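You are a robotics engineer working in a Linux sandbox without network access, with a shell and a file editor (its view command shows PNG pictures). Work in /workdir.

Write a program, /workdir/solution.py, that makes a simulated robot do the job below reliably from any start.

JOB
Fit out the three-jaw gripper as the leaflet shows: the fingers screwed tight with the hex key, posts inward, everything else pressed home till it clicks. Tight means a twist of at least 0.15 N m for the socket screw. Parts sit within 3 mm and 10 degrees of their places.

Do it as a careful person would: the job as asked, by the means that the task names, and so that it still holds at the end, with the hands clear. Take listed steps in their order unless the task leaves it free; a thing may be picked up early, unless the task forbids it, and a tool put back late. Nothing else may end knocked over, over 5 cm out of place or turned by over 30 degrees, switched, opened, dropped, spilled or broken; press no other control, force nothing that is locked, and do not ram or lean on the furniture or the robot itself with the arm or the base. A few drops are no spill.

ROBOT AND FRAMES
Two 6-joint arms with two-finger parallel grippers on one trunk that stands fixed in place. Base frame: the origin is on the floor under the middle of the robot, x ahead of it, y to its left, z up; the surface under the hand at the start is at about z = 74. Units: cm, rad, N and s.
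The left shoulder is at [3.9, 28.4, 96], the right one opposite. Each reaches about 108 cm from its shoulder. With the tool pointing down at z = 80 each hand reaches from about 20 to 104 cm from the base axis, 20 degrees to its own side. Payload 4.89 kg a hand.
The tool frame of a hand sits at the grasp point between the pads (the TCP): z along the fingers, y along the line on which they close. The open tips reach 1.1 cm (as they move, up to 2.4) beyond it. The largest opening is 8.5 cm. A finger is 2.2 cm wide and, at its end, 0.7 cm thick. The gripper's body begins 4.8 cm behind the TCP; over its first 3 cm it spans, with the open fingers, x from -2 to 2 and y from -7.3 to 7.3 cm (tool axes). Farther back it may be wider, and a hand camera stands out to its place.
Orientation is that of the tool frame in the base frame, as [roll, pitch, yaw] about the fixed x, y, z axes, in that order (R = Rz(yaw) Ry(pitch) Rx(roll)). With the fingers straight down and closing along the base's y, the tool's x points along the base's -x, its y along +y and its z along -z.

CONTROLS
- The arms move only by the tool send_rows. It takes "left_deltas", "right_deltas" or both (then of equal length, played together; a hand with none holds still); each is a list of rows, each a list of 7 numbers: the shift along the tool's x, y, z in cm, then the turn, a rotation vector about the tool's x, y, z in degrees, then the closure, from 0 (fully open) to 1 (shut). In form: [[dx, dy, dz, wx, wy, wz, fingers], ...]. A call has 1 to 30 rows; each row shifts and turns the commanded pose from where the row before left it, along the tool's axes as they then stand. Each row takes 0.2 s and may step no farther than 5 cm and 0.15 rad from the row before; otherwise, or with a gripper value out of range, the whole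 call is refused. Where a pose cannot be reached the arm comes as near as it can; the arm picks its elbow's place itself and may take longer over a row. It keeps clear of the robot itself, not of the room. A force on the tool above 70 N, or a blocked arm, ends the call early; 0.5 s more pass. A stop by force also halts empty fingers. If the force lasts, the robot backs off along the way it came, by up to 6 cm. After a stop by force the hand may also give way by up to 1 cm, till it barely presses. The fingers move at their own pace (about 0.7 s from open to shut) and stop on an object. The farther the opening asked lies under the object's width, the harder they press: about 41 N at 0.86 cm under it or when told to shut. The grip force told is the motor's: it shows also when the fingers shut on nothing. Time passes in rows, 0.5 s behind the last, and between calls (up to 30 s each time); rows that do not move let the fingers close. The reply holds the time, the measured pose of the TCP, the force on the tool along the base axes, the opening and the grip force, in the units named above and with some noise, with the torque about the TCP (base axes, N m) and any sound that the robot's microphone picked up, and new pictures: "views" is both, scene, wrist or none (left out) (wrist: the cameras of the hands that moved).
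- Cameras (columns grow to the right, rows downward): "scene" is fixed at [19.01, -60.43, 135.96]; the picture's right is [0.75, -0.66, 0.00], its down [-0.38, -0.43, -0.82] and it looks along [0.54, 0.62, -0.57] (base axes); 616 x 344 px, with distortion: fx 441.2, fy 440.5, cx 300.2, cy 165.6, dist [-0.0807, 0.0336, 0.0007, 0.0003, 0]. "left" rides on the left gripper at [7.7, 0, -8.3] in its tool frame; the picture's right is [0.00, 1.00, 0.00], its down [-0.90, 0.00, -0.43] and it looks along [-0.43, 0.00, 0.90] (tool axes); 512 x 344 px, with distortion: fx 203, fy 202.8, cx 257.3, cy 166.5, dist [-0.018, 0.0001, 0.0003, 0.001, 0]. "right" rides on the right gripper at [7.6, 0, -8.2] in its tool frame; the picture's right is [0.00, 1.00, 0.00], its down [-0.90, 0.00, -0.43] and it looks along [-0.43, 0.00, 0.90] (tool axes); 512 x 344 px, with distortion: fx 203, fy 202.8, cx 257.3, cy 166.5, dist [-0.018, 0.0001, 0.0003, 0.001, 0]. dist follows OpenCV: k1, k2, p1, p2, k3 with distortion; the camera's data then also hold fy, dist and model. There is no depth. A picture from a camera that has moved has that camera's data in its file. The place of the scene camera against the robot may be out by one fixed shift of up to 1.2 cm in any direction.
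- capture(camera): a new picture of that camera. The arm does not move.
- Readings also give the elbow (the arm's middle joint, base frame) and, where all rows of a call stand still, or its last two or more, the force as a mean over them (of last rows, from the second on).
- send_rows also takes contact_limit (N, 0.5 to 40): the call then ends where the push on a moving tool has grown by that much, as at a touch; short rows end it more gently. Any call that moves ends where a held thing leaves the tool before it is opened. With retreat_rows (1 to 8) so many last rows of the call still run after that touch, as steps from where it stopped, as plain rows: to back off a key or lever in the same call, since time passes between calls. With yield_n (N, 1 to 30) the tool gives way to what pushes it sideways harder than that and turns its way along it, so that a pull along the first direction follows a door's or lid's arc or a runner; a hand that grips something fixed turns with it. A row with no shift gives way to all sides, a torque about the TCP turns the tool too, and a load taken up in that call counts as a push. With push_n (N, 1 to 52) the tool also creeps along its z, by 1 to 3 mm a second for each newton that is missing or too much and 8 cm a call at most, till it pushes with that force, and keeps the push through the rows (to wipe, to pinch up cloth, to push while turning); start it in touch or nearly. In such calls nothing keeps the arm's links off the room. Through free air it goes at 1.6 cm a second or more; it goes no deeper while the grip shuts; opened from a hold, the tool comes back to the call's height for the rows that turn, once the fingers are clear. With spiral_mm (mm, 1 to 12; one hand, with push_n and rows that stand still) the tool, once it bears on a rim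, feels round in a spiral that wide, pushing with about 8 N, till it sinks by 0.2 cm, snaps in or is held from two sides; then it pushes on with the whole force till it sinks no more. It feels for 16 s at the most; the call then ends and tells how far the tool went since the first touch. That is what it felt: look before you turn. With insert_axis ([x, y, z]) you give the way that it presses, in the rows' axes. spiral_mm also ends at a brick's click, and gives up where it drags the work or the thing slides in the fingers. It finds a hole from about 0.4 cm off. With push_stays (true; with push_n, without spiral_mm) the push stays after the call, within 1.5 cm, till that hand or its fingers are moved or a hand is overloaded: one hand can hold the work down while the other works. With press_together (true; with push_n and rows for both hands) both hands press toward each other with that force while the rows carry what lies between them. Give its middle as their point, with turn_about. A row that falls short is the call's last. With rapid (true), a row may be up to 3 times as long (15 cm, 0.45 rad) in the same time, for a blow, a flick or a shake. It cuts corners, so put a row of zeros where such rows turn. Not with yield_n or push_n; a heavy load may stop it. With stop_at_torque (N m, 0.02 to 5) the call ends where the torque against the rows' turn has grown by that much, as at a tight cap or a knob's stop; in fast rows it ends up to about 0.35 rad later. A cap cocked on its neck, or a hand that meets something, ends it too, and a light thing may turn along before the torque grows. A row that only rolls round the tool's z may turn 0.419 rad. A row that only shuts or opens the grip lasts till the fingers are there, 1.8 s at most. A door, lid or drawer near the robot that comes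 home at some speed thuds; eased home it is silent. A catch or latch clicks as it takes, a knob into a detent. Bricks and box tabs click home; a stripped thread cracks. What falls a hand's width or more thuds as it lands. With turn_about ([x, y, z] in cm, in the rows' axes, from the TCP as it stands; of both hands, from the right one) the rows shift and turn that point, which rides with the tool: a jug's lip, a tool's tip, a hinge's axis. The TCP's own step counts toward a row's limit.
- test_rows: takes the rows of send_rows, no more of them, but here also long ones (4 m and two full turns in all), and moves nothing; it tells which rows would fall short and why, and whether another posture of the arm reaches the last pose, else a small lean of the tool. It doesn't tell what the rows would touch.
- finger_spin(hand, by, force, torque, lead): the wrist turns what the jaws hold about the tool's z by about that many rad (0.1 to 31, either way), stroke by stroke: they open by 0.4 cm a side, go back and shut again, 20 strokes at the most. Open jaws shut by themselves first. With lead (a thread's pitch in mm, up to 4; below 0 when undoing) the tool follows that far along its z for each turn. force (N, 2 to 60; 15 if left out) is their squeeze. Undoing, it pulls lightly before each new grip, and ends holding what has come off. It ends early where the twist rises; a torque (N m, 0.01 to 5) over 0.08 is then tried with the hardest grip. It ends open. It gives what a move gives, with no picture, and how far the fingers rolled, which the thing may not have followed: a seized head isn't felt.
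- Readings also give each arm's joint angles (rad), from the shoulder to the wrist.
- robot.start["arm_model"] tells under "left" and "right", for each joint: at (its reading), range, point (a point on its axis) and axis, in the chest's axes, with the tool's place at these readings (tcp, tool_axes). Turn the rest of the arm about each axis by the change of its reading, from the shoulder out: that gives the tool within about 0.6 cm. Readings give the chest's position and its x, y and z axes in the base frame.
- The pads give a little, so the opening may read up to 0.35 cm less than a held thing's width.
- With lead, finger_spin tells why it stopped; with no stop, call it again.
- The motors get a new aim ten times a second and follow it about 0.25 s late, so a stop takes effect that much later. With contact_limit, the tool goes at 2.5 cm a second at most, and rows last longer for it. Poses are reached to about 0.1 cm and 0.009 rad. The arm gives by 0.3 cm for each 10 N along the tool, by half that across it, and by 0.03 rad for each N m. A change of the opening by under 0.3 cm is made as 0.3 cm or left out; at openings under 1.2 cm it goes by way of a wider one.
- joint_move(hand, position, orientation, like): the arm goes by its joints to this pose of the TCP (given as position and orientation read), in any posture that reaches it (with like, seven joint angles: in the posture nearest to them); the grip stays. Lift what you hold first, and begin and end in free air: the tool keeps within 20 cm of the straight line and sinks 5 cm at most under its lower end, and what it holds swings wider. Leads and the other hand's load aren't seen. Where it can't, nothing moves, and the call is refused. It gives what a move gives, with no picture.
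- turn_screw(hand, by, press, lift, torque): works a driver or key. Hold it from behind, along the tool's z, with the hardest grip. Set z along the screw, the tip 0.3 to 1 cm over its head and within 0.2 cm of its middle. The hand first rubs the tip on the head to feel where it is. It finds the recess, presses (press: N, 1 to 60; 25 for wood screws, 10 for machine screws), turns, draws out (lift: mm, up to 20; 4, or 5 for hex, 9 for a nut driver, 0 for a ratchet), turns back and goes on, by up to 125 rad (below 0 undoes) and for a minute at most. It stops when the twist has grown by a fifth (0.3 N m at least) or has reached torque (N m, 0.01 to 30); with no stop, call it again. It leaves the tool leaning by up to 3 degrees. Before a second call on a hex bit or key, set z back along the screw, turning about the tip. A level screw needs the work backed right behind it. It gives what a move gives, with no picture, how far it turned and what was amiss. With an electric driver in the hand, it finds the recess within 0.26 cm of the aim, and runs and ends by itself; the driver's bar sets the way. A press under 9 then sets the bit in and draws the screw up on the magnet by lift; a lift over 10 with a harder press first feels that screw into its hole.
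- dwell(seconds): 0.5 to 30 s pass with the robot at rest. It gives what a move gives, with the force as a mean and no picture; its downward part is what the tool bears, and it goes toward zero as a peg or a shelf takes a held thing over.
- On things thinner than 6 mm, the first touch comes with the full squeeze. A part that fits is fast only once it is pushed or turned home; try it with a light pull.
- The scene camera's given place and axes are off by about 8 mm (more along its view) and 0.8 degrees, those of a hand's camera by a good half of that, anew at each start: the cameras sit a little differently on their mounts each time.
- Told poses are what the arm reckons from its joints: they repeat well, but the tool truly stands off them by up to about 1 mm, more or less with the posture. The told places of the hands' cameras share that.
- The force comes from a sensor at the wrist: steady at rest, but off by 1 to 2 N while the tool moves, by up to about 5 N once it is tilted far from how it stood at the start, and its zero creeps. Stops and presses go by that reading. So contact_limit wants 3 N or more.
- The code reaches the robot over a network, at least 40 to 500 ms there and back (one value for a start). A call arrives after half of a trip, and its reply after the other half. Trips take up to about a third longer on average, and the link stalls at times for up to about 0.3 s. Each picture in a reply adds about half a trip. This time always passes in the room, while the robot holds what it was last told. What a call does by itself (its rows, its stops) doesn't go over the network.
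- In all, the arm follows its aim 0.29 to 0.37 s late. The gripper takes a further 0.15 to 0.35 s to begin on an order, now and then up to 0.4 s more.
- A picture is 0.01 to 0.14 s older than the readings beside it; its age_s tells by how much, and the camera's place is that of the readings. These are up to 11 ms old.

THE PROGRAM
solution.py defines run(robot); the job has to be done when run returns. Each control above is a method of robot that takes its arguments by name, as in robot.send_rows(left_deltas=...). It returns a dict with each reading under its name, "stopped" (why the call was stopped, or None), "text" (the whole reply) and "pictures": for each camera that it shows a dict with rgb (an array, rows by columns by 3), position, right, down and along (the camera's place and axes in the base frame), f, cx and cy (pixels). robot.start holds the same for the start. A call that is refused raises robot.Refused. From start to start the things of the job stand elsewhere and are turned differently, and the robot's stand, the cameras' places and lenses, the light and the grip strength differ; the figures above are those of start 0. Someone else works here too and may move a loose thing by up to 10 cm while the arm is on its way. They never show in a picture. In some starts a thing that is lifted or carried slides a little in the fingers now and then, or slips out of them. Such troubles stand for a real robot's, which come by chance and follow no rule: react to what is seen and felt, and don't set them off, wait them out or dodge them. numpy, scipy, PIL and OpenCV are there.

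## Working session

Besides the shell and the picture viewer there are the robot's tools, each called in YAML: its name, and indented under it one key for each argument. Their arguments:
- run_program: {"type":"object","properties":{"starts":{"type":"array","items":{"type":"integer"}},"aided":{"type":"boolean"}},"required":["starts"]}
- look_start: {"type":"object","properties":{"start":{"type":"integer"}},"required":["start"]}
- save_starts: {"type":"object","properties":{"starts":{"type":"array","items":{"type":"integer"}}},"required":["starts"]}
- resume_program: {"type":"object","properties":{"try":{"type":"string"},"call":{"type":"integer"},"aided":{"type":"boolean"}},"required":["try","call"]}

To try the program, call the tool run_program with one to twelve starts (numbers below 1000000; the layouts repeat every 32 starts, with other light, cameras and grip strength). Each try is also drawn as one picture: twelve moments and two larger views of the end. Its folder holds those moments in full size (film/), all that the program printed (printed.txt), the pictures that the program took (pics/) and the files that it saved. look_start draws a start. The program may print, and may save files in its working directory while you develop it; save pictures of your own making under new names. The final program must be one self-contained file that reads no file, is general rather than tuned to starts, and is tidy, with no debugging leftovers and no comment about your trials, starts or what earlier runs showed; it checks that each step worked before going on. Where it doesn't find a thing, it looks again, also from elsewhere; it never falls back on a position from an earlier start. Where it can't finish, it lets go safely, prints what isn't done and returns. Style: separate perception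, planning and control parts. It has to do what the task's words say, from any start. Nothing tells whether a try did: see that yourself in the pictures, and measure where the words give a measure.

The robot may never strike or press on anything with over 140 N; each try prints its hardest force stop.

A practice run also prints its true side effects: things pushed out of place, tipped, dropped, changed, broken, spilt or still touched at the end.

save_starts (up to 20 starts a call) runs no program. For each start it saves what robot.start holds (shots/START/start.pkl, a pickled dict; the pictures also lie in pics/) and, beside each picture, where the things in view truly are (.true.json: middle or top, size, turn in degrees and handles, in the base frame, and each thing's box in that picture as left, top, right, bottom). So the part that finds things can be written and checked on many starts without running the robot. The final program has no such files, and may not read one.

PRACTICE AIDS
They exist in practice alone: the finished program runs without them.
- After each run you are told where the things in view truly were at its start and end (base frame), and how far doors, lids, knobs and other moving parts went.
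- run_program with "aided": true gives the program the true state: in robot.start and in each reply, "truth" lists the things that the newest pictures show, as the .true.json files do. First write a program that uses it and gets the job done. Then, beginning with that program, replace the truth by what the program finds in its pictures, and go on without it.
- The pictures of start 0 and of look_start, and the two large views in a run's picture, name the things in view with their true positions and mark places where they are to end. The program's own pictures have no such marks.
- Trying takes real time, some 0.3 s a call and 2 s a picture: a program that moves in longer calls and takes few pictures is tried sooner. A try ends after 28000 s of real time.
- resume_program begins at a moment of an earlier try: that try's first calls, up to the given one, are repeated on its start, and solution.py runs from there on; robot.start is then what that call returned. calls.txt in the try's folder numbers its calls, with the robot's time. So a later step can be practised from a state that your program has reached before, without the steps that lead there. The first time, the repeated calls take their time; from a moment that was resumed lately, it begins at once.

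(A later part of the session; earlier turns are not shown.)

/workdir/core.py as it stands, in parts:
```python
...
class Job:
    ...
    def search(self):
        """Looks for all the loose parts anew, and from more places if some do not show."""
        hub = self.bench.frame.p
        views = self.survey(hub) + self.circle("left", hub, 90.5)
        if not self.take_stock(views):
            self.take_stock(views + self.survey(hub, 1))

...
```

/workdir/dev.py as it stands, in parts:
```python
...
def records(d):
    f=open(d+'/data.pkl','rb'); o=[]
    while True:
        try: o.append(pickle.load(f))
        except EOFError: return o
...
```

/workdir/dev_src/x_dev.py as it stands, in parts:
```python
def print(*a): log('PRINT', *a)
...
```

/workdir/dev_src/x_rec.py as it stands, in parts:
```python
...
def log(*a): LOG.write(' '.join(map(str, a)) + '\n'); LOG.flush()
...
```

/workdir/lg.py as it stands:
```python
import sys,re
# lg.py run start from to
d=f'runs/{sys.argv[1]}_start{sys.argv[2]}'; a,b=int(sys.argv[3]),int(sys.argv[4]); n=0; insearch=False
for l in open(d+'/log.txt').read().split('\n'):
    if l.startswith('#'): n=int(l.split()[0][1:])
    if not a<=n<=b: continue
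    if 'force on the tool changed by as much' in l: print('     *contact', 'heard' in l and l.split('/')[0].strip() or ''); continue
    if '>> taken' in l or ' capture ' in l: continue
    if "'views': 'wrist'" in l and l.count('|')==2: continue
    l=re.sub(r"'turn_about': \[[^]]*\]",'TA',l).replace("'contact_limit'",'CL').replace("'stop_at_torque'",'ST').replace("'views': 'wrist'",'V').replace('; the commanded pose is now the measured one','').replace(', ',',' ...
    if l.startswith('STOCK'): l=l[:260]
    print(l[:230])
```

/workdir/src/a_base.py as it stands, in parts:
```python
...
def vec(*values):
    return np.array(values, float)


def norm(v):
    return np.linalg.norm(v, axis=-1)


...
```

```bash
cd /workdir && python3 lg.py 023 6 60 136
```

```text
#60 t208.0 {push_n: 20} | l[4] [44.63,4.43,83.12] lean[-0.2,-0.2] yaw-29.8 F[0.5,2.4,18.7] Tz0.01 g0.0/25.6 
#61 t209.9 {push_n: 34} | l[4] [44.64,4.42,82.7] lean[-0.1,-0.1] yaw-29.8 F[-2.4,5.5,35.0] Tz0.04 g0.0/25.9 
      >> heard: snap
#62 t211.6 | l[3] [44.47,4.47,85.3] lean[-0.1,-0.1] yaw-29.8 F[0.8,-0.2,-0.5] Tz0.04 g0.0/29.1 
TRUE pressed proud=-0.10 blue coupling [-7.9  2.4  4.6] err [-0.08 -0.   -0.  ] yaw -116.0 tilt 0
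===== red coupling
#64 t216.6 {V} | l[14] [65.57,7.72,84.97] lean[-2.1,7.8] yaw-73.9 F[0.1,-0.2,0.4] Tz0.03 g2.59/0.1 PIC20 
TRUE sight same=True q=0.34 head=-72 red coupling [12.   4.3  0.8] err [-0.08 -0.    0.  ] yaw 109.0 tilt 90
#65 t218.5 | l[2] [65.04,7.61,82.0] lean[-2.4,7.7] yaw-71.7 F[0.2,-0.1,0.4] Tz0.04 g2.59/0.0 
#66 t222.7 {CL: 4} | l[15] [64.4,7.33,77.12] lean[-2.4,7.6] yaw-71.7 F[-0.1,0.2,0.5] Tz0.04 g2.59/0.0 
#67 t224.5 | l[1] [64.4,7.34,77.14] lean[-2.4,7.7] yaw-71.7 F[-0.2,0.0,0.6] Tz0.05 g1.6/35.9 
#68 t225.8 | l[4] [64.83,7.46,80.14] lean[-2.4,7.5] yaw-71.7 F[-0.4,0.1,0.1] Tz0.04 g0.0/29.0 
      >> stopped in row 2 (left hand): the held thing left the tool
PRINT Trouble: a move was stopped (stopped in row 2 (left hand): the held thing left the tool)
===== recover
#69 t227.3 | l[2] [65.21,7.6,83.05] lean[-2.4,7.6] yaw-71.7 F[0.1,-0.5,-0.4] Tz0.02 g0.0/28.9 
#74 t245.1 | r[10] [48.07,-45.94,102.19] lean[-0.3,0.1] yaw0.2 F[-0.4,0.6,0.5] Tz0.0 g8.51/0.0 
#75 t249.3 {V} | l[16] [52.47,1.98,90.44] lean[0.2,0.1] yaw90.0 F[0.7,0.1,0.1] Tz0.06 g8.48/0.0 PIC25 
#76 t252.0 {V} | l[7] [52.47,1.98,90.47] lean[0.0,-0.2] yaw0.1 F[0.6,0.6,-0.2] Tz0.05 g8.48/0.0 PIC26 
#77 t254.7 {V} | l[7] [52.48,2.0,90.47] lean[0.0,-0.0] yaw-89.9 F[0.1,0.4,-0.2] Tz0.05 g8.48/0.1 PIC27 
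#78 t257.4 {V} | l[7] [52.48,1.99,90.48] lean[0.0,0.2] yaw-178.8 F[0.4,0.4,-0.3] Tz0.05 g8.48/0.0 PIC28 
STOCK True [(key,0.5),(red,0.51),(pad,0.59),(pad,0.57),(pad,0.57),(pus,0.53),(fin,0.5),(fin,0.46),(fin,0.46),(pin,0.48),(pin,0.43),(pin,0.42),(scr,0.38),(scr,0.34),(scr,0.34)]
===== red coupling
#79 t270.9 {V} | l[20] [65.47,7.69,84.8] lean[-2.0,7.9] yaw-74.6 F[-0.1,-0.2,0.1] Tz0.07 g2.56/0.2 PIC29 
TRUE sight same=True q=0.34 head=-72 red coupling [11.8  4.3  0.8] err [-0.1  -0.03  0.  ] yaw 19.0 tilt 90
#80 t272.9 | l[2] [64.96,7.53,82.1] lean[-2.4,7.7] yaw-71.9 F[-0.1,0.2,0.1] Tz0.06 g2.56/0.1 
#81 t277.0 {CL: 4} | l[15] [64.27,7.34,77.17] lean[-2.4,7.6] yaw-71.9 F[0.3,-0.1,0.4] Tz0.06 g2.56/0.2 
#82 t278.7 | l[1] [64.38,7.35,77.87] lean[-2.6,7.5] yaw-71.9 F[-1.5,1.8,15.3] Tz0.05 g0.0/26.2 
#83 t281.1 | l[1] [64.37,7.36,77.88] lean[-2.6,7.4] yaw-71.9 F[-0.3,-0.3,-0.5] Tz0.05 g2.59/0.2 
#84 t282.6 | l[2] [65.37,7.68,85.03] lean[-2.4,7.6] yaw-71.9 F[0.2,0.0,-0.8] Tz0.05 g2.59/0.1 
PRINT Trouble: the fingers did not close on the red coupling
===== recover
#85 t284.1 | l[2] [65.77,7.8,88.01] lean[-2.4,7.6] yaw-71.9 F[0.0,-0.2,-1.2] Tz0.02 g2.59/0.0 
#90 t301.9 | r[11] [47.94,-45.96,101.96] lean[-0.1,0.1] yaw-0.3 F[-0.1,0.5,-0.4] Tz-0.02 g8.51/0.2 
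#91 t306.1 {V} | l[16] [52.45,2.0,90.48] lean[0.2,-0.0] yaw90.0 F[0.5,0.8,-0.2] Tz0.05 g8.51/0.1 PIC34 
#92 t308.9 {V} | l[7] [52.44,2.0,90.5] lean[-0.2,-0.1] yaw0.2 F[0.2,0.4,-0.3] Tz0.05 g8.51/0.1 PIC35 
#93 t311.7 {V} | l[7] [52.45,2.0,90.48] lean[0.1,0.1] yaw-90.1 F[0.0,0.2,-0.4] Tz0.04 g8.51/0.1 PIC36 
#94 t314.4 {V} | l[7] [52.45,2.0,90.49] lean[0.1,0.0] yaw-178.9 F[0.5,0.1,-0.3] Tz0.04 g8.51/0.0 PIC37 
STOCK True [(key,0.49),(red,0.49),(pad,0.59),(pad,0.57),(pad,0.56),(pus,0.53),(fin,0.51),(fin,0.47),(fin,0.46),(pin,0.47),(pin,0.43),(pin,0.42),(scr,0.38),(scr,0.34),(scr,0.33)]
===== red coupling
#95 t327.7 {V} | l[20] [65.31,7.64,85.0] lean[-2.0,7.9] yaw-74.8 F[0.3,-0.1,0.0] Tz0.04 g3.2/0.1 PIC38 
TRUE sight same=True q=0.35 head=-72 red coupling [11.7  4.2  0.8] err [-0.09 -0.06  0.  ] yaw -163.0 tilt 90
#96 t329.6 | l[2] [64.78,7.41,82.07] lean[-2.3,7.8] yaw-72.6 F[0.1,0.1,0.4] Tz0.04 g2.59/0.1 
#97 t333.7 {CL: 4} | l[15] [64.17,7.29,77.1] lean[-2.3,7.8] yaw-72.6 F[-0.2,0.0,0.6] Tz0.04 g2.59/0.0 
#98 t335.6 | l[1] [64.27,7.24,77.89] lean[-2.7,7.5] yaw-72.6 F[2.2,0.2,5.2] Tz0.04 g0.0/26.4 
#99 t338.4 | l[1] [64.39,7.3,77.79] lean[-2.6,7.4] yaw-72.6 F[0.0,0.0,-0.2] Tz0.03 g2.59/0.0 
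#100 t339.8 | l[2] [65.16,7.52,85.02] lean[-2.3,7.7] yaw-72.6 F[0.2,-0.2,-0.7] Tz0.03 g2.59/0.1 
PRINT Trouble: the fingers did not close on the red coupling
===== recover
#101 t341.3 | l[2] [65.56,7.65,87.95] lean[-2.3,7.8] yaw-72.6 F[-0.1,-0.1,-0.4] Tz0.03 g2.59/0.1 
#106 t359.3 | r[11] [47.95,-46.06,101.97] lean[0.0,-0.1] yaw-0.3 F[-0.5,0.4,-0.9] Tz-0.01 g8.51/0.0 
#107 t363.7 {V} | l[16] [52.49,1.97,90.48] lean[0.1,-0.1] yaw90.1 F[0.7,0.3,0.2] Tz0.04 g8.51/0.0 PIC43 
#108 t366.4 {V} | l[7] [52.47,1.97,90.5] lean[0.1,-0.4] yaw0.3 F[-0.1,0.2,0.2] Tz0.04 g8.51/0.1 PIC44 
#109 t369.2 {V} | l[7] [52.43,1.96,90.49] lean[0.2,0.2] yaw-90.1 F[0.6,0.3,-0.2] Tz0.06 g8.51/0.1 PIC45 
#110 t371.9 {V} | l[7] [52.44,1.97,90.49] lean[0.3,0.0] yaw-178.8 F[0.4,0.5,0.3] Tz0.04 g8.51/0.0 PIC46 
STOCK True [(key,0.48),(red,0.5),(pad,0.59),(pad,0.56),(pad,0.56),(pus,0.52),(fin,0.5),(fin,0.47),(fin,0.45),(pin,0.48),(pin,0.42),(pin,0.42),(scr,0.38),(scr,0.35),(scr,0.35)]
===== red coupling
#111 t385.5 {V} | l[20] [65.18,7.61,84.99] lean[-2.0,7.7] yaw-75.1 F[0.3,-0.2,0.4] Tz0.04 g3.2/0.1 PIC47 
TRUE sight same=True q=0.34 head=-73 red coupling [11.6  4.2  0.8] err [-0.06  0.03  0.  ] yaw -163.0 tilt 90
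#112 t387.6 | l[2] [64.74,7.4,82.08] lean[-2.3,7.6] yaw-73.0 F[0.4,0.0,0.2] Tz0.03 g2.59/0.0 
#113 t391.7 {CL: 4} | l[15] [64.06,7.22,77.12] lean[-2.3,7.6] yaw-73.0 F[0.2,0.1,0.1] Tz0.04 g2.59/0.0 
#114 t394.4 | l[1] [64.26,7.23,77.87] lean[-2.7,7.2] yaw-73.1 F[-0.1,0.2,0.9] Tz0.03 g0.0/28.3 
      >> stopped in row 1 (left hand): the held thing left the tool
#115 t396.0 | l[1] [64.26,7.23,77.87] lean[-2.6,7.3] yaw-73.1 F[-0.1,0.0,-0.7] Tz0.03 g2.59/0.1 
#116 t397.5 | l[2] [65.26,7.56,85.73] lean[-2.6,7.3] yaw-73.1 F[-0.1,-0.2,-0.2] Tz0.03 g2.59/0.0 
#117 t399.2 | l[3] [65.11,7.54,85.0] lean[-2.3,7.5] yaw-73.0 F[0.4,0.1,0.1] Tz0.03 g2.59/0.1 
PRINT Trouble: the fingers did not close on the red coupling
===== recover
#118 t400.7 | l[2] [65.59,7.69,87.93] lean[-2.3,7.5] yaw-73.0 F[0.2,0.0,-0.5] Tz0.03 g2.59/0.1 
#123 t418.5 | r[10] [48.05,-46.04,101.98] lean[0.1,0.0] yaw0.1 F[-0.7,0.6,-0.3] Tz-0.02 g8.51/0.2 
#124 t422.9 {V} | l[16] [52.51,1.93,90.56] lean[0.2,0.2] yaw90.1 F[0.8,0.5,0.3] Tz0.02 g8.48/0.2 PIC52 
#125 t425.6 {V} | l[7] [52.43,2.0,90.46] lean[0.0,-0.1] yaw0.0 F[0.7,0.1,0.2] Tz0.04 g8.48/0.0 PIC53 
#126 t428.4 {V} | l[7] [52.5,1.92,90.47] lean[0.2,-0.2] yaw-90.0 F[0.5,0.6,0.4] Tz0.06 g8.48/0.1 PIC54 
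#127 t431.2 {V} | l[7] [52.48,1.96,90.48] lean[-0.2,-0.0] yaw-179.0 F[0.5,0.4,-0.1] Tz0.02 g8.48/0.0 PIC55 
STOCK True [(key,0.5),(red,0.5),(pad,0.59),(pad,0.56),(pad,0.56),(pus,0.53),(fin,0.5),(fin,0.46),(fin,0.45),(pin,0.46),(pin,0.44),(pin,0.43),(scr,0.38),(scr,0.35),(scr,0.34)]
===== red coupling
#128 t444.3 {V} | l[20] [65.18,7.47,85.02] lean[-2.1,7.8] yaw-75.0 F[-0.1,-0.1,0.5] Tz0.06 g3.28/0.1 PIC56 
TRUE sight same=True q=0.34 head=-75 red coupling [11.6  4.   0.8] err [-0.08 -0.1   0.  ] yaw -164.0 tilt 90
#129 t446.9 | l[2] [64.72,7.28,82.06] lean[-2.1,7.8] yaw-75.0 F[0.0,-0.4,0.6] Tz0.06 g2.56/0.1 
#130 t450.9 {CL: 4} | l[15] [64.12,7.09,77.14] lean[-2.1,7.8] yaw-75.0 F[0.0,-0.4,0.4] Tz0.05 g2.56/0.0 
#131 t453.0 | l[1] [64.14,7.12,77.88] lean[-2.2,7.8] yaw-74.5 F[0.4,-0.1,-0.1] Tz0.04 g0.0/28.8 
      >> stopped in row 1 (left hand): the force on the tool passed its limit at 70 N (the readings are from after the stop)
#132 t454.9 | l[1] [64.16,7.11,77.88] lean[-2.2,7.8] yaw-74.5 F[0.4,-0.1,0.0] Tz0.04 g2.59/0.1 
#133 t456.5 | l[2] [65.26,7.4,85.78] lean[-2.2,7.8] yaw-74.4 F[-0.1,-0.6,-0.8] Tz0.02 g2.59/0.0 
#134 t458.2 | l[3] [65.06,7.39,85.01] lean[-2.2,7.8] yaw-74.5 F[0.0,-0.4,0.1] Tz0.02 g2.59/0.0 
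PRINT Trouble: the fingers did not close on the red coupling
===== recover
#135 t459.7 | l[2] [65.5,7.56,87.93] lean[-2.2,7.8] yaw-74.5 F[0.5,-0.1,-0.8] Tz0.03 g2.59/0.1 
```

```bash
cd /workdir && for s in 0 6 7 8 9 16 2 4; do echo "== $s"; grep -h "^TIP\|^HELD" runs/023_start$s/log.txt | sed 's/array//; s/  */ /g' | tr '\n' ';' | cut -c1-1200; echo; done
```

```text
== 0
HELD blue coupling (([-0.02, 0.1 , -0.07]), 46);HELD red coupling (([ 0.19, 0.04, -0.28]), 45);HELD pusher (([0.06, 0.55, 0.45]), 131);

== 6
HELD blue coupling (([ 0.09, -0.05, 0.14]), 45);

== 7
HELD blue coupling (([-0.05, 0.07, 0.01]), 46);HELD blue coupling (([ 0.03, 0.01, -0.06]), 45);HELD red coupling (([-0.14, 0.08, -0.32]), 45);HELD pusher (([ 0.1 , 0.08, -0.08]), 46);HELD pin (([0.13, 0.05, 0.09]), 46);HELD pin (([ 0.08, -0.05, 0.04]), 45);HELD pin (([ 0.15, 0.1 , -0.04]), 135);HELD pin (([ 0.1 , 0.01, -0.3 ]), 45);HELD screw (([ 0.01, -0.02, -0.06]), 45);HELD screw (([-0.02, 0.06, 0.02]), 44);HELD screw (([0.04, 0.02, 0.05]), 45);TIP [-0.1 0. 9.79];TIP [-4.000e-02 -1.000e-02 1.026e+01];TIP [ 0.3 0. 11.35];TIP [0.18 0.03 9.77];TIP [0.2 0.02 9.77];TIP [ 0.32 -0.08 10.8 ];TIP [-0.02 0.05 9.79];TIP [-0.02 0.02 9.78];TIP [-0.04 -0.06 10.96];TIP [-4.000e-02 1.000e-02 1.008e+01];TIP [-4.000e-02 1.000e-02 1.009e+01];

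== 8
HELD blue coupling (([0.06, 0.04, 0.01]), 45);HELD red coupling (([-0.05, 0.01, 0.01]), 45);HELD pusher (([-0.17, 0.02, -0.03]), 46);HELD pin (([-0.05, 0.01, -0.14]), 135);HELD pin (([-0.15, 0.04, -0.01]), 45);HELD pin (([-0.05, 0.03, 0.34]), 135);HELD pin (([ 0.08, -0.02, -0.08]), 45);HELD pin (([0.05, 0.01, 0.04]), 46);HELD screw (([-0.01, -0.07, 0.08]), 43);HELD screw (([-0.03, -0.01, 0.01]), 44);HELD screw (([ 0.1 , -0.02, -0.03]), 44);TIP [-0.04 0.06 9.75];TIP [-0.1 0.02 10.64];TIP [-1.200e-01 1.000e-02 1.013e+01];TIP [-1.400e-01 1.000e-02 1.014e+01];TIP [ 1.800e-01 -1.000e-02 1.049e+01];TIP [2.200e-01 1.000e-02 1.075e+01];

== 9
HELD blue coupling (([ 0.11, -0.01, 0.11]), 45);HELD red coupling (([ 0.16, -0.07, -0.28]), 45);

== 16
HELD blue coupling (([ 0.16, 0.04, -0.09]), 45);HELD red coupling (([ 0.14, 0.07, -0.06]), 45);HELD pusher (([ 0. , 0.02, -0.04]), 45);HELD pin (([0.04, 0.08, 0.16]), 45);HELD pin (([ 0.26, 0.06, -0.09]), 46);HELD pin (([ 0.24, 0.04, -0.37]), 135);HELD pin (([ 0.17, 0.06, -0.16]), 45);HELD screw (([ 0.03, -0.02, -0.09]), 44);HELD screw (([ 0.2 , -0.01, 0.01]), 43);HELD screw (([-0.02, 0.03, -0.12]), 42);TIP [-0.1 0.04 9.78];TIP [ 0.18 -0.02 10.85];TIP [ 0.1 -0.1 9.78];TIP [ 0.1 -0.05 9.76];TIP [ 0.14 -0.05 10.4 ];TIP [ 0.16 -0.04 10.38];TIP [ 0.12 -0.04 10.41];

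== 2
HELD blue coupling (([-0.08, 0.03, -0.18]), 45);HELD red coupling (([-0.15, 0.03, -0.06]), 45);HELD pusher (([ 0.29, 0.05, -0.11]), 45);HELD pin (([0.04, 0.06, 0.21]), 45);HELD pin (([0.18, 0.01, 0.2 ]), 45);HELD pin (([0.04, 0.03, 0.35]), 45);HELD screw (([ 0.2 , -0.03, 0.14]), 45);HELD screw (([-0.01, -0.01, -0.04]), 44);HELD screw (([-0.17, -0.01, 0.08]), 43);TIP [-0.14 0.03 9.72];TIP [-0.14 -0.01 9.73];TIP [-0.16 -0.02 9.73];TIP [-0.14 0. 9.71];

== 4
HELD blue coupling (([ 0.09, -0.04, 0.01]), 45);HELD red coupling (([ 0.15, -0.02, -0.15]), 45);HELD pusher (([-0.01, -0.03, -0.14]), 45);HELD pin (([ 0.16, -0.07, -0.27]), 135);HELD pin (([ 0.19, -0.02, 0.04]), 46);HELD pin (([ 0.1 , -0.02, -0.1 ]), 45);HELD pin (([ 0.2 , -0.04, -0.17]), 135);HELD pin (([ 0.41, -0.04, -0.28]), 46);HELD screw (([ 0.03, -0.02, -0.14]), 44);HELD screw (([ 0.24, -0.12, -0.09]), 44);HELD screw (([ 0.26, -0.08, -0.02]), 44);TIP [-0.14 0.02 9.81];TIP [-0.14 -0.01 9.81];TIP [-0.14 -0.01 9.81];TIP [-0.16 -0. 9.81];
```

```bash
cd /workdir && python3 lg.py 023 8 298 335 | cut -c1-200; python3 lg.py 023 7 288 296;  python3 lg.py 023 7 372 390; python3 lg.py 023 16 316 326
```

```text
#298 t789.0 {push_n: 44} | r[4] [55.3,-6.86,85.0] lean[0.1,-0.1] yaw30.1 F[-6.4,-6.1,42.1] Tz0.04 g0.0/23.8 
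#299 t790.5 | r[3] [55.24,-6.85,87.14] lean[0.1,0.2] yaw30.0 F[0.6,-0.9,-0.1] Tz0.0 g0.0/27.5 
TRUE pressed proud=-0.05 pin [-2.3 -3.9  7.3] err [0.05 0.   0.  ] yaw -136.0 tilt 1
===== finger
#301 t794.1 {V} | r[11] [44.52,-17.58,84.69] lean[0.0,0.2] yaw13.2 F[1.8,-0.9,0.4] Tz0.01 g3.59/0.0 PIC53 
TRUE sight same=True q=0.51 head=0 finger [-12.9 -14.5   2.3] err [0.07 0.08 0.  ] yaw 14.0 tilt 0
#302 t795.7 | r[2] [44.52,-17.52,81.64] lean[0.0,0.3] yaw14.8 F[-0.8,-0.1,0.1] Tz0.0 g3.59/0.0 
#303 t799.7 {CL: 4} | r[15] [44.52,-17.55,76.64] lean[0.0,0.2] yaw14.8 F[0.7,-0.5,0.1] Tz0.01 g3.59/0.2 
#304 t801.4 | r[1] [44.52,-17.55,76.65] lean[0.0,0.2] yaw14.8 F[0.5,-0.2,-0.1] Tz0.02 g2.0/34.0 
#305 t803.1 | r[4] [44.52,-17.58,84.7] lean[0.0,0.2] yaw14.8 F[0.8,-0.2,-0.6] Tz-0.01 g2.0/33.9 
#306 t805.2 | r[11] [53.45,-10.09,94.05] lean[-0.1,0.2] yaw7.2 F[0.0,-0.3,-1.2] Tz0.0 g0.0/27.1 
      >> heard: thud / stopped in row 7 (right hand): the held thing left the tool
PRINT Trouble: a move was stopped (stopped in row 7 (right hand): the held thing left the tool)
===== recover
#307 t806.5 | r[2] [53.45,-10.1,97.07] lean[0.0,0.1] yaw7.2 F[0.5,-0.7,-0.1] Tz-0.01 g0.0/27.7 
#312 t822.8 | r[9] [47.94,-46.01,102.0] lean[0.1,0.1] yaw0.1 F[1.3,-0.2,-0.1] Tz0.0 g8.51/0.0 
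#313 t826.9 {V} | l[16] [57.51,-2.95,90.5] lean[0.0,0.1] yaw89.9 F[0.4,0.0,0.0] Tz0.01 g8.51/0.1 PIC58 
#314 t829.4 {V} | l[7] [57.5,-2.94,90.51] lean[-0.1,-0.0] yaw0.0 F[0.1,0.3,0.1] Tz0.01 g8.51/0.1 PIC59 
#315 t831.8 {V} | l[7] [57.51,-2.95,90.52] lean[-0.1,0.1] yaw-90.1 F[0.1,0.4,-0.8] Tz0.0 g8.51/0.1 PIC60 
#316 t834.3 {V} | l[7] [57.54,-2.97,90.54] lean[0.1,0.0] yaw-179.0 F[0.3,-0.4,-0.4] Tz0.0 g8.51/0.0 PIC61 
STOCK True [(key,0.46),(pad,0.59),(pad,0.58),(pad,0.57),(fin,0.47),(fin,0.45),(fin,0.32),(scr,0.38),(scr,0.38),(scr,0.34)]
===== finger
#317 t845.7 | l[24] [49.93,35.01,101.92] lean[0.1,0.1] yaw0.1 F[0.1,0.1,-0.7] Tz0.0 g8.51/0.2 
#318 t850.1 {V} | r[14] [47.41,-15.01,84.6] lean[-0.0,0.3] yaw11.8 F[0.1,0.0,0.8] Tz0.01 g3.59/0.0 PIC62 
TRUE sight same=True q=0.50 head=0 finger [-10.1 -12.    2.3] err [0.09 0.   0.  ] yaw 11.0 tilt 0
#319 t851.7 | r[2] [47.32,-14.98,81.62] lean[-0.1,0.2] yaw10.9 F[1.3,0.1,0.4] Tz0.01 g3.59/0.1 
#320 t855.6 {CL: 4} | r[15] [47.4,-14.97,76.64] lean[-0.1,0.2] yaw10.8 F[-0.2,-0.3,0.3] Tz0.0 g3.59/0.1 
#321 t857.2 | r[1] [47.41,-14.97,76.66] lean[-0.1,0.2] yaw10.8 F[0.2,-0.1,0.7] Tz0.01 g2.0/33.8 
#322 t858.9 | r[4] [47.39,-14.98,84.68] lean[-0.1,0.2] yaw10.8 F[0.7,-0.3,-0.7] Tz-0.01 g2.0/33.8 
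#323 t861.9 | r[10] [62.04,-2.94,86.37] lean[0.2,-0.2] yaw0.1 F[0.3,0.2,-0.4] Tz0.02 g2.0/33.2 
#324 t864.4 {CL: 4} | r[13] [62.03,-2.96,85.09] lean[0.2,-0.1] yaw0.2 F[0.5,-0.8,-0.6] Tz0.0 g2.0/33.7 
     *contact 
#325 t882.4 {push_n: 8,spiral_mm: 4} | r[4] [62.12,-2.91,84.08] lean[0.2,-0.2] yaw-1.3 F[0.6,-4.8,6.4] Tz0.03 g2.0/33.3 
      >> the right tool went since the first touch: [0.06,0.04,0.0]
#326 t884.3 | r[1] [62.1,-2.91,84.08] lean[0.2,-0.2] yaw-1.3 F[0.3,-1.0,-0.9] Tz0.01 g3.26/0.1 
#327 t885.8 | r[3] [62.01,-2.8,87.79] lean[0.2,-0.2] yaw-1.3 F[0.8,0.3,-0.3] Tz-0.01 g3.26/0.1 
#328 t887.1 | r[2] [60.29,-3.02,90.4] lean[0.2,-0.1] yaw-0.1 F[1.7,-0.6,0.0] Tz0.0 g3.26/0.1 
#329 t888.6 | r[1] [60.29,-3.02,90.4] lean[0.2,-0.1] yaw-0.1 F[1.5,-1.0,-0.2] Tz0.0 g0.0/28.0 
#330 t892.1 {CL: 4} | r[14] [60.3,-3.01,88.38] lean[0.2,-0.1] yaw-0.1 F[0.3,-0.2,1.1] Tz0.0 g0.0/27.3 
     *contact 
#331 t893.9 {push_n: 6} | r[4] [60.3,-3.02,88.38] lean[0.2,-0.2] yaw-0.1 F[-0.9,-0.9,5.1] Tz-0.01 g0.0/24.3 
#332 t895.3 | r[3] [60.31,-3.03,92.11] lean[0.2,-0.1] yaw-0.1 F[0.7,0.1,0.0] Tz-0.01 g0.0/28.0 
TRUE pressed proud=-0.02 finger [ 4.5 -0.   9.7] err [-0.01 -0.09  0.  ] yaw -1.0 tilt 0
===== finger
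#334 t899.0 {V} | r[11] [53.53,-16.6,84.63] lean[0.2,-0.1] yaw41.4 F[0.6,0.2,0.4] Tz0.01 g3.0/0.1 PIC64 
TRUE sight same=True q=0.47 head=0 finger [ -3.9 -13.5   2.3] err [-0.01  0.11  0.  ] yaw -138.0 tilt 0
#335 t900.7 | r[2] [53.59,-16.5,81.58] lean[0.1,-0.0] yaw41.4 F[-0.1,-0.4,0.3] Tz0.01 g3.0/0.0 
TRUE pressed proud=-0.06 finger [-2.2 -3.9  9.7] err [ 0.05  0.07 -0.  ] yaw -120.0 tilt 0
===== screw
#289 t701.9 {V} | r[17] [29.9,-3.67,84.57] lean[-0.2,0.1] yaw-30.0 F[-0.3,-0.6,1.3] Tz-0.02 g2.41/0.1 PIC52 
TRUE sight same=True q=0.35 head=-30 screw [-16.7  -6.1   0.6] err [0.02 0.01 0.06] yaw -150.0 tilt 81
#290 t703.3 | r[2] [29.92,-3.67,81.59] lean[-0.2,0.1] yaw-30.0 F[-0.4,0.1,0.2] Tz-0.03 g2.41/0.1 
#291 t707.5 {CL: 4} | r[16] [29.82,-3.63,76.35] lean[-0.2,0.1] yaw-30.0 F[0.0,-0.7,0.7] Tz-0.02 g2.41/0.0 
     *contact 
#292 t708.5 | r[1] [29.86,-3.63,76.47] lean[-0.2,0.1] yaw-30.0 F[0.2,0.0,1.1] Tz-0.03 g2.41/0.1 
#293 t709.9 | r[1] [29.86,-3.63,76.46] lean[-0.3,0.2] yaw-29.5 F[0.2,-0.1,0.8] Tz-0.03 g0.63/29.6 
#294 t711.4 | r[4] [29.84,-3.65,84.54] lean[-0.3,0.2] yaw-29.5 F[-0.2,-0.6,-0.8] Tz-0.03 g0.63/30.1 
#295 t716.8 | r[24] [36.01,-5.27,93.62] lean[37.8,-0.1] yaw89.7 F[0.6,-1.3,0.3] Tz0.01 g0.0/24.5 
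      >> heard: thud / stopped in row 24 (right hand): the held thing left the tool
PRINT Trouble: a move was stopped (stopped in row 24 (right hand): the held thing left the tool)
===== recover
#296 t718.0 | r[2] [35.99,-7.08,95.97] lean[37.9,-0.2] yaw89.6 F[0.8,-1.2,-0.6] Tz0.03 g0.0/25.4 
#372 t914.9 {CL: 4} | r[16] [43.48,-8.14,76.36] lean[-0.1,0.1] yaw71.1 F[-1.1,-0.2,0.4] Tz-0.03 g2.61/0.1 
     *contact 
#373 t915.9 | r[1] [43.48,-8.13,76.46] lean[-0.0,0.2] yaw71.0 F[-0.9,-0.1,0.1] Tz-0.05 g2.61/0.1 
#374 t917.3 | r[1] [43.5,-8.2,76.45] lean[-0.2,0.2] yaw70.9 F[-1.0,-2.7,0.3] Tz-0.09 g1.49/30.7 
#375 t918.8 | r[4] [43.51,-8.17,84.52] lean[-0.0,0.2] yaw71.0 F[0.2,0.1,-0.1] Tz-0.04 g1.49/30.7 
#376 t922.0 | r[15] [53.37,-12.69,89.03] lean[-2.7,-6.0] yaw17.0 F[-0.7,0.7,0.7] Tz-0.04 g0.0/25.1 
      >> heard: thud / stopped in row 13 (right hand): the held thing left the tool
PRINT Trouble: a move was stopped (stopped in row 13 (right hand): the held thing left the tool)
===== recover
#377 t923.2 | r[2] [53.04,-12.56,91.97] lean[-2.7,-6.1] yaw17.0 F[-0.7,0.3,0.0] Tz-0.02 g0.0/25.4 
#382 t936.5 | r[11] [48.15,-45.97,102.09] lean[-0.0,0.3] yaw0.2 F[-0.6,0.1,-0.4] Tz-0.04 g8.51/0.1 
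#383 t940.5 {V} | l[16] [47.46,1.95,90.44] lean[-0.0,0.1] yaw90.1 F[0.1,-0.2,0.3] Tz0.01 g8.51/0.0 PIC81 
#384 t942.7 {V} | l[7] [47.46,1.95,90.45] lean[0.0,0.0] yaw0.0 F[0.3,-0.4,0.2] Tz0.01 g8.51/0.0 PIC82 
#385 t944.9 {V} | l[7] [47.46,1.95,90.44] lean[-0.0,0.1] yaw-89.8 F[0.1,-0.4,0.1] Tz0.01 g8.51/0.1 PIC83 
#386 t947.1 {V} | l[7] [47.49,1.97,90.45] lean[0.1,0.1] yaw-178.9 F[-0.1,-0.2,0.4] Tz0.0 g8.51/0.1 PIC84 
STOCK True [(key,0.51),(pad,0.61),(pad,0.6),(pad,0.57),(scr,0.48)]
===== screw
#387 t956.5 | l[24] [50.02,35.0,101.98] lean[-0.2,0.2] yaw0.1 F[0.1,-0.5,0.1] Tz0.0 g8.51/0.1 
#388 t961.7 {V} | r[17] [58.68,-2.93,84.41] lean[-0.3,0.3] yaw13.7 F[0.0,-0.1,0.0] Tz-0.02 g1.35/0.0 PIC85 
TRUE sight same=True q=0.41 head=-167 screw [10.3 -5.2  0.6] err [ 0.03 -0.06  0.06] yaw -85.0 tilt 81
#389 t963.1 | r[2] [58.9,-3.0,81.44] lean[-0.4,0.3] yaw13.2 F[-0.2,-0.7,0.7] Tz-0.02 g1.75/0.1 
#390 t967.0 {CL: 4} | r[15] [58.9,-2.96,76.35] lean[-0.0,-0.0] yaw13.2 F[0.0,0.6,1.3] Tz-0.02 g1.75/0.0 
     *contact 
#316 t761.1 | l[30] [59.28,34.74,94.12] lean[0.3,-0.2] yaw57.7 F[-0.9,-0.2,-0.8] Tz0.02 g2.33/0.0 
#317 t763.5 {V} | l[8] [59.92,38.17,84.68] lean[0.2,-0.1] yaw82.2 F[-0.8,0.4,-0.4] Tz0.05 g2.33/0.1 PIC56 
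TRUE sight same=True q=0.29 head=-98 screw [ 7.5 35.   0.6] err [ 0.1  -0.06  0.06] yaw 142.0 tilt 81
#318 t764.8 | l[2] [60.03,38.13,81.51] lean[0.2,0.0] yaw82.2 F[0.2,0.8,-1.0] Tz0.03 g2.33/0.1 
#319 t768.7 {CL: 4} | l[15] [60.06,38.12,76.43] lean[0.2,0.0] yaw82.2 F[-0.2,0.6,-0.8] Tz0.03 g2.33/0.1 
     *contact 
#320 t769.7 | l[1] [60.07,38.13,76.53] lean[0.2,-0.1] yaw82.2 F[-0.1,0.6,-1.3] Tz0.03 g2.33/0.0 
#321 t771.0 | l[1] [60.07,38.13,76.53] lean[0.2,-0.1] yaw82.2 F[-0.1,0.6,-1.3] Tz0.03 g0.63/30.8 
#322 t772.5 | l[4] [60.08,38.13,84.52] lean[0.2,-0.1] yaw82.2 F[-0.6,0.8,-1.6] Tz0.01 g0.22/1.8 
PRINT Trouble: the screw slipped from the fingers
===== recover
#323 t773.3 | l[2] [60.09,38.11,85.55] lean[0.2,-0.1] yaw82.2 F[-0.2,0.3,-1.4] Tz0.02 g0.0/22.9 
      >> stopped in row 1 (left hand): the held thing left the tool
```

```bash
cd /workdir && cat > t_drop.py <<'E'
from dev import *
import re
for d in sorted(glob.glob('runs/'+sys.argv[1]+'_*'),key=lambda d:int(d.split('start')[1])):
    L=open(d+'/log.txt').read().split('\n'); R=None
    for i,l in enumerate(L):
        if l.startswith('PRINT') and ('left the tool' in l or 'slipped' in l):
            R=R or records(d)
            j=i
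            while not L[j].startswith('#'): j-=1
            n=int(L[j].split()[0][1:]); p=eval(re.search(r'\] (\[[^]]*\]) lean',L[j]).group(1))
            before={}; after={}
            for tag,m,r in R:
                for t in r.get('truth') or []:
                    if m<n: before[t['name']]=t
                    elif m<n+12 and t['name'] not in after: after[t['name']]=t
            ch=[(k,before[k]['centre'],t['centre'],t['tilt']) for k,t in after.items() if k in before and (norm(vec(*t['centre'])-before[k]['centre'])>0.3 or abs(t['tilt']-before[k]['tilt'])>10)]
            print(d[5:],n,'hand',p,ch)
E
python3 t_drop.py 023; python3 - <<'E'
import pickle
from dev import *
R=records('runs/023_start16')
for tag,n,r in R:
    if n in (0,): 
        for t in r['truth']: print(t)
E
```

```text
023_start0 57 hand [57.06, 11.02, 84.59] [('gripper finger', [58.5, -26.1, 76.3], [73.0, -39.4, 76.3], 0), ('red air coupling', [57.0, 10.0, 74.8], [54.1, -1.0, 74.8], 90), ('dowel pin', [83.5, 28.6, 74.5], [52.7, 18.0, 74.5], 90), ('socket screw', [56.8, -11.7, 74.5], [78.3, 29.7, 74.5], 81), ('orange finger pad', [81.2, -14.3, 74.9], [69.7, 7.3, 74.9], 0)]
023_start0 100 hand [64.49, -21.56, 94.08] [('gripper finger', [58.5, -26.1, 76.3], [73.0, -39.4, 76.3], 0), ('brass pusher', [66.4, -23.1, 75.2], [70.3, -20.8, 75.2], 90), ('dowel pin', [83.5, 28.6, 74.5], [52.7, 18.0, 74.5], 90), ('socket screw', [56.8, -11.7, 74.5], [78.3, 29.7, 74.5], 81), ('orange finger pad', [81.2, -14.3, 74.9], [69.7, 7.3, 74.9], 0)]
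023_start0 128 hand [52.11, 3.8, 94.0] [('gripper finger', [58.5, -26.1, 76.3], [73.0, -39.4, 76.3], 0), ('brass pusher', [52.9, 4.4, 75.2], [68.1, 12.6, 75.2], 90), ('dowel pin', [83.5, 28.6, 74.5], [52.7, 18.0, 74.5], 90), ('socket screw', [56.8, -11.7, 74.5], [78.3, 29.7, 74.5], 81), ('orange finger pad', [81.2, -14.3, 74.9], [69.7, 7.3, 74.9], 0)]
023_start0 143 hand [66.88, 12.79, 84.48] [('gripper finger', [58.5, -26.1, 76.3], [73.0, -39.4, 76.3], 0), ('brass pusher', [68.1, 12.6, 75.2], [68.7, 11.3, 75.7], 180), ('dowel pin', [83.5, 28.6, 74.5], [52.7, 18.0, 74.5], 90), ('socket screw', [56.8, -11.7, 74.5], [78.3, 29.7, 74.5], 81), ('orange finger pad', [81.2, -14.3, 74.9], [69.7, 7.3, 74.9], 0)]
023_start0 177 hand [53.83, 6.29, 86.14] [('gripper finger', [58.5, -26.1, 76.3], [73.0, -39.4, 76.3], 0), ('brass pusher', [68.5, 11.9, 75.7], [56.4, 7.0, 75.7], 180), ('dowel pin', [83.5, 28.6, 74.5], [52.7, 18.0, 74.5], 90), ('socket screw', [56.8, -11.7, 74.5], [78.3, 29.7, 74.5], 81), ('orange finger pad', [81.2, -14.3, 74.9], [69.7, 7.3, 74.9], 0)]
023_start6 68 hand [64.83, 7.46, 80.14] [('gripper finger', [58.6, -25.0, 76.3], [41.5, -11.4, 76.3], 0), ('dowel pin', [56.4, -12.5, 74.5], [49.3, 37.5, 74.5], 90), ('socket screw', [32.6, -14.9, 74.5], [34.6, 18.1, 74.5], 81), ('orange finger pad', [62.5, -13.1, 74.9], [43.0, -25.2, 74.9], 0)]
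023_start7 28 hand [37.18, 1.04, 94.03] [('gripper finger', [50.6, -23.1, 76.3], [27.3, 1.3, 76.3], 0), ('blue air coupling', [36.0, 1.3, 89.8], [37.8, 14.2, 74.8], 90), ('dowel pin', [48.3, 34.1, 74.5], [45.2, 10.5, 75.1], 58), ('socket screw', [59.7, -14.0, 74.5], [30.8, -4.2, 74.5], 81), ('orange finger pad', [28.3, -12.3, 74.9], [41.6, -25.5, 74.9], 0)]
023_start7 295 hand [36.01, -5.27, 93.62] [('gripper finger', [52.0, 2.0, 83.7], [45.3, 5.8, 83.7], 0), ('dowel pin', [52.0, 2.0, 81.3], [45.2, -1.9, 81.4], 2), ('socket screw', [59.7, -14.0, 74.5], [44.5, -7.0, 74.5], 81), ('orange finger pad', [28.3, -12.3, 74.9], [41.6, -25.5, 74.9], 0)]
023_start7 312 hand [60.42, -13.32, 84.51] [('gripper finger', [52.0, 2.0, 83.7], [45.3, 5.8, 83.7], 0), ('dowel pin', [52.0, 2.0, 81.3], [45.2, -1.9, 81.4], 2), ('socket screw', [59.7, -14.0, 74.5], [44.5, -7.0, 74.5], 81), ('orange finger pad', [28.3, -12.3, 74.9], [41.6, -25.5, 74.9], 0)]
023_start7 376 hand [53.37, -12.69, 89.03] [('gripper finger', [52.0, 2.0, 83.7], [45.3, 5.9, 83.7], 0), ('dowel pin', [52.0, 2.0, 81.3], [45.2, -1.9, 81.4], 2), ('socket screw', [53.6, 2.0, 82.7], [57.8, -3.2, 74.5], 81), ('orange finger pad', [28.3, -12.3, 74.9], [41.6, -25.5, 74.9], 0)]
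023_start8 306 hand [53.45, -10.09, 94.05] [('gripper finger', [44.5, -17.6, 76.3], [53.6, -16.6, 76.3], 0), ('dowel pin', [55.2, -6.9, 81.3], [62.0, -3.0, 81.3], 1), ('socket screw', [41.4, 3.9, 74.5], [36.4, 7.2, 74.5], 81), ('orange finger pad', [70.0, -28.2, 74.9], [47.9, -24.7, 74.9], 0)]
023_start9 116 hand [32.37, -11.98, 94.04] [('gripper finger', [43.6, -22.0, 76.3], [46.8, -29.1, 76.3], 0), ('brass pusher', [32.6, -13.8, 75.2], [34.0, -13.8, 75.7], 180), ('dowel pin', [48.7, -14.1, 74.5], [30.4, 10.8, 74.5], 90), ('socket screw', [38.6, -9.8, 75.3], [62.1, 27.1, 74.5], 81), ('orange finger pad', [46.8, -15.8, 74.9], [31.1, -19.0, 74.9], 0)]
023_start16 305 hand [54.82, -11.16, 84.68] [('gripper finger', [50.3, 5.9, 83.7], [57.0, 2.0, 83.7], 0), ('dowel pin', [50.3, -1.9, 81.3], [57.0, 2.0, 81.3], 1), ('socket screw', [58.6, 2.0, 82.7], [59.8, 37.1, 74.5], 81), ('orange finger pad', [38.1, -26.1, 74.9], [36.7, -5.3, 74.9], 0)]
023_start16 322 hand [60.08, 38.13, 84.52] [('gripper finger', [50.3, 5.9, 83.7], [57.0, 2.0, 83.7], 0), ('dowel pin', [50.3, -1.9, 81.3], [57.0, 2.0, 81.3], 1), ('socket screw', [58.6, 2.0, 82.7], [59.8, 33.8, 74.5], 81), ('orange finger pad', [38.1, -26.1, 74.9], [36.7, -5.3, 74.9], 0)]
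023_start16 544 hand [57.22, -27.65, 96.17] [('gripper finger', [50.3, 5.9, 83.7], [57.0, 2.0, 83.7], 0), ('dowel pin', [50.3, -1.9, 81.3], [57.0, 2.0, 81.3], 1), ('socket screw', [58.6, 2.0, 81.9], [49.5, 7.3, 81.9], 0), ('orange finger pad', [38.1, -26.1, 74.9], [36.7, -5.3, 74.9], 0), ('tee-handle hex key', [60.2, -13.0, 81.5], [57.0, -30.9, 76.3], 74)]
{'name': 'gripper finger', 'centre': [32.1, -27.0, 76.3], 'size': [5.2, 2.0, 4.6], 'yaw': 100.0, 'tilt': 0, 'foot_top_z': [74.0, 78.6]}
{'name': 'gripper finger', 'centre': [47.4, -14.7, 76.3], 'size': [5.2, 2.0, 4.6], 'yaw': -87.0, 'tilt': 0, 'foot_top_z': [74.0, 78.6]}
{'name': 'gripper finger', 'centre': [54.2, -17.2, 76.3], 'size': [5.2, 2.0, 4.6], 'yaw': -39.0, 'tilt': 0, 'foot_top_z': [74.0, 78.6]}
{'name': 'brass pusher', 'centre': [44.1, 17.9, 75.2], 'size': [2.4, 2.4, 3.4], 'yaw': 142.0, 'tilt': 90, 'foot_top_z': [74.0, 76.4]}
{'name': 'blue air coupling', 'centre': [30.2, 2.3, 74.8], 'size': [1.6, 1.8, 3.6], 'yaw': -85.0, 'tilt': 90, 'foot_top_z': [74.0, 75.6]}
{'name': 'red air coupling', 'centre': [46.6, 27.8, 74.8], 'size': [1.6, 1.8, 3.6], 'yaw': 61.0, 'tilt': 90, 'foot_top_z': [74.0, 75.6]}
{'name': 'dowel pin', 'centre': [36.6, 27.9, 74.5], 'size': [1.0, 1.0, 2.7], 'yaw': 51.0, 'tilt': 90, 'foot_top_z': [74.0, 75.0]}
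{'name': 'dowel pin', 'centre': [37.0, 20.8, 74.5], 'size': [1.0, 1.0, 2.7], 'yaw': 138.0, 'tilt': 90, 'foot_top_z': [74.0, 75.0]}
{'name': 'dowel pin', 'centre': [34.1, 15.0, 74.5], 'size': [1.0, 1.0, 2.7], 'yaw': -13.0, 'tilt': 90, 'foot_top_z': [74.0, 75.0]}
{'name': 'socket screw', 'centre': [59.8, 37.1, 74.5], 'size': [1.3, 1.3, 2.9], 'yaw': 142.0, 'tilt': 81, 'foot_top_z': [73.5, 75.5]}
{'name': 'socket screw', 'centre': [53.8, -11.3, 74.5], 'size': [1.3, 1.3, 2.9], 'yaw': 6.0, 'tilt': 81, 'foot_top_z': [73.7, 75.4]}
{'name': 'socket screw', 'centre': [60.2, -0.5, 75.0], 'size': [1.3, 1.3, 2.9], 'yaw': -37.0, 'tilt': 103, 'foot_top_z': [73.8, 76.2]}
{'name': 'orange finger pad', 'centre': [36.7, -5.3, 74.9], 'size': [1.8, 1.8, 1.9], 'yaw': -61.0, 'tilt': 0, 'foot_top_z': [74.0, 75.9]}
{'name': 'orange finger pad', 'centre': [41.4, -12.6, 74.9], 'size': [1.8, 1.8, 1.9], 'yaw': 137.0, 'tilt': 0, 'foot_top_z': [74.0, 75.9]}
{'name': 'orange finger pad', 'centre': [38.1, -26.1, 74.9], 'size': [1.8, 1.8, 1.9], 'yaw': -120.0, 'tilt': 0, 'foot_top_z': [74.0, 75.9]}
{'name': 'tee-handle hex key', 'centre': [51.0, -30.9, 79.5], 'size': [6.4, 2.0, 10.0], 'yaw': 26.0, 'tilt': 0, 'foot_top_z': [74.5, 84.5]}
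```

```bash
cd /workdir && python3 lg.py 023 2 25 32; python3 lg.py 023 8 254 261; python3 lg.py 023 20 50 56; python3 lg.py 023 9 12 15; python3 lg.py 023 9 38 44; python3 lg.py 023 9 76 100 | grep -v "^#"
```

```text
#25 t83.0 | l[2] [32.32,-19.19,85.13] lean[4.5,-6.6] yaw-54.4 F[0.2,0.1,-0.4] Tz0.01 g4.63/0.0 
#26 t87.2 | l[16] [49.98,34.97,102.0] lean[-0.2,0.0] yaw-0.0 F[-0.8,-0.1,-0.6] Tz0.0 g4.63/0.1 
#27 t92.1 {V} | r[17] [58.94,-2.17,84.32] lean[-1.0,11.7] yaw3.2 F[-0.5,-0.4,-0.8] Tz0.01 g3.44/0.1 PIC14 
TRUE sight same=True q=0.36 head=24 pin [ 9.5 -4.3  0.5] err [0.07 0.02 0.  ] yaw 24.0 tilt 90
#28 t95.5 | r[11] [56.9,-2.29,81.55] lean[-0.0,-0.1] yaw-16.1 F[-0.4,0.3,0.2] Tz0.0 g4.15/0.1 
#29 t99.4 {CL: 4} | r[16] [56.94,-2.33,76.31] lean[-0.0,-0.1] yaw-16.1 F[0.0,0.1,-0.1] Tz0.02 g4.15/0.0 
#30 t101.1 | r[1] [56.93,-2.35,76.39] lean[-0.0,-0.1] yaw-16.1 F[-1.2,-0.8,2.9] Tz0.02 g0.0/30.2 
#31 t102.6 | r[1] [56.93,-2.32,76.24] lean[0.0,-0.0] yaw-16.1 F[-0.2,-0.2,-0.2] Tz0.0 g4.12/0.1 
#32 t103.7 | r[2] [56.96,-2.29,84.46] lean[0.1,-0.1] yaw-16.1 F[-0.1,-0.1,-1.3] Tz0.01 g4.08/0.0 
PRINT Trouble: the fingers did not close on the pin
===== recover
#254 t663.9 | l[2] [37.28,21.1,84.46] lean[-0.1,-0.0] yaw-12.7 F[-0.3,0.2,-1.4] Tz0.0 g3.89/0.0 
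#255 t668.7 {V} | l[19] [37.65,19.99,84.53] lean[-0.4,0.1] yaw-102.7 F[-0.1,0.1,-0.4] Tz0.0 g2.55/0.0 PIC41 
TRUE sight same=True q=0.25 head=80 pin [-19.7  23.8   0.5] err [-0.02 -0.26  0.  ] yaw 166.0 tilt 90
#256 t670.3 | l[2] [37.63,19.75,81.52] lean[-0.4,0.1] yaw-100.3 F[0.4,-0.2,-0.3] Tz0.01 g2.55/0.1 
#257 t674.7 {CL: 4} | l[16] [37.63,19.73,76.38] lean[0.0,0.0] yaw-100.0 F[0.0,0.2,-0.4] Tz0.0 g2.55/0.0 
     *contact 
#258 t675.8 | l[1] [37.61,19.72,76.5] lean[0.0,0.0] yaw-100.0 F[0.0,0.3,-0.5] Tz0.0 g2.55/0.0 
#259 t677.5 | l[1] [37.61,19.71,76.5] lean[0.5,-0.1] yaw-100.0 F[-0.1,0.3,-0.7] Tz0.0 g0.0/27.8 
#260 t679.2 | l[1] [37.61,19.72,76.51] lean[0.5,-0.1] yaw-100.0 F[-0.2,0.1,-0.7] Tz0.0 g2.59/0.1 
#261 t680.5 | l[2] [37.59,19.73,84.55] lean[0.5,-0.3] yaw-99.9 F[-0.3,0.1,-1.4] Tz0.0 g2.59/0.0 
PRINT Trouble: the fingers did not close on the pin
===== recover
#50 t152.5 | r[15] [47.92,-45.93,102.04] lean[0.1,-0.0] yaw-0.3 F[-0.4,0.1,0.2] Tz0.01 g0.0/28.8 
#51 t157.0 {V} | l[18] [58.37,35.1,84.45] lean[-0.2,0.2] yaw93.7 F[1.0,0.5,-0.6] Tz-0.01 g3.13/0.0 PIC17 
TRUE sight same=True q=0.47 head=-85 red coupling [ 5.9 32.2  0.8] err [-0.04  0.13  0.  ] yaw 95.0 tilt 90
#52 t158.6 | l[2] [58.28,35.15,81.48] lean[-0.2,0.2] yaw95.1 F[0.8,0.3,0.0] Tz-0.01 g3.13/0.1 
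#53 t162.5 {CL: 4} | l[15] [58.31,35.18,76.58] lean[-0.2,0.1] yaw95.1 F[0.5,0.2,0.3] Tz0.01 g3.13/0.0 
#54 t164.2 | l[1] [58.31,35.18,76.58] lean[-0.2,0.1] yaw95.1 F[0.8,0.5,0.3] Tz0.01 g0.0/27.2 
#55 t165.7 | l[1] [58.31,35.18,76.58] lean[-0.2,0.1] yaw95.1 F[0.6,0.1,0.1] Tz0.01 g3.19/0.0 
#56 t167.0 | l[2] [58.25,35.27,84.51] lean[-0.2,0.1] yaw95.1 F[1.4,0.6,-0.8] Tz-0.01 g3.19/0.0 
PRINT Trouble: the fingers did not close on the red coupling
===== recover
#12 t36.1 {V} | r[7] [47.4,-2.52,86.48] lean[0.2,-0.1] yaw0.0 F[0.0,0.1,0.4] Tz0.03 g8.51/0.0 PIC10 
#13 t38.3 {V} | r[7] [47.39,-2.56,86.47] lean[0.1,0.3] yaw90.1 F[0.0,0.1,0.2] Tz0.0 g8.51/0.1 PIC11 
#14 t40.4 {V} | r[7] [47.4,-2.55,86.47] lean[0.0,0.2] yaw179.1 F[-0.1,-0.3,0.3] Tz0.01 g8.51/0.1 PIC12 
STOCK True [(key,0.56),(blu,0.32),(red,0.43),(pad,0.63),(pad,0.61),(pus,0.58),(pad,0.56),(fin,0.52),(fin,0.49),(fin,0.46),(pin,0.42),(pin,0.35),(pin,0.32),(scr,0.39),(scr,0.35),(scr,0.33)]
FRAME {left: array([47.54,-2.9 ,74.  ]),right: array([47.48,-2.92,74.  ])}
#15 t56.2 {V} | r[21] [37.94,-11.01,85.33] lean[0.0,0.1] yaw59.3 F[0.2,-0.5,0.3] Tz0.02 g2.81/0.0 PIC13 
PRINT Trouble: the screw is not where it was seen
===== recover
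#38 t140.0 | l[24] [50.07,34.95,102.07] lean[-0.1,-0.3] yaw-0.3 F[-0.1,-0.7,-0.6] Tz0.0 g8.51/0.0 
#39 t144.2 {V} | r[14] [37.94,-10.98,85.28] lean[0.2,0.1] yaw59.3 F[-0.2,0.0,0.4] Tz0.02 g2.84/0.0 PIC31 
PRINT Trouble: the screw is not where it was seen
===== recover
#40 t145.7 | r[2] [37.96,-10.97,88.29] lean[0.3,0.1] yaw59.3 F[-0.3,-0.2,-0.3] Tz-0.02 g2.84/0.0 
TRUE sight same=True q=0.46 head=84 red coupling [ 8.6 18.8  0.8] err [0.03 0.05 0.  ] yaw -97.0 tilt 90
     *contact 
TRUE sight same=True q=0.41 head=62 red coupling [-10.6  13.5   0.8] err [-0.03  0.    0.  ] yaw 153.0 tilt 90
HELD red coupling (array([ 0.16,-0.07,-0.28]),45)
     *contact 
```

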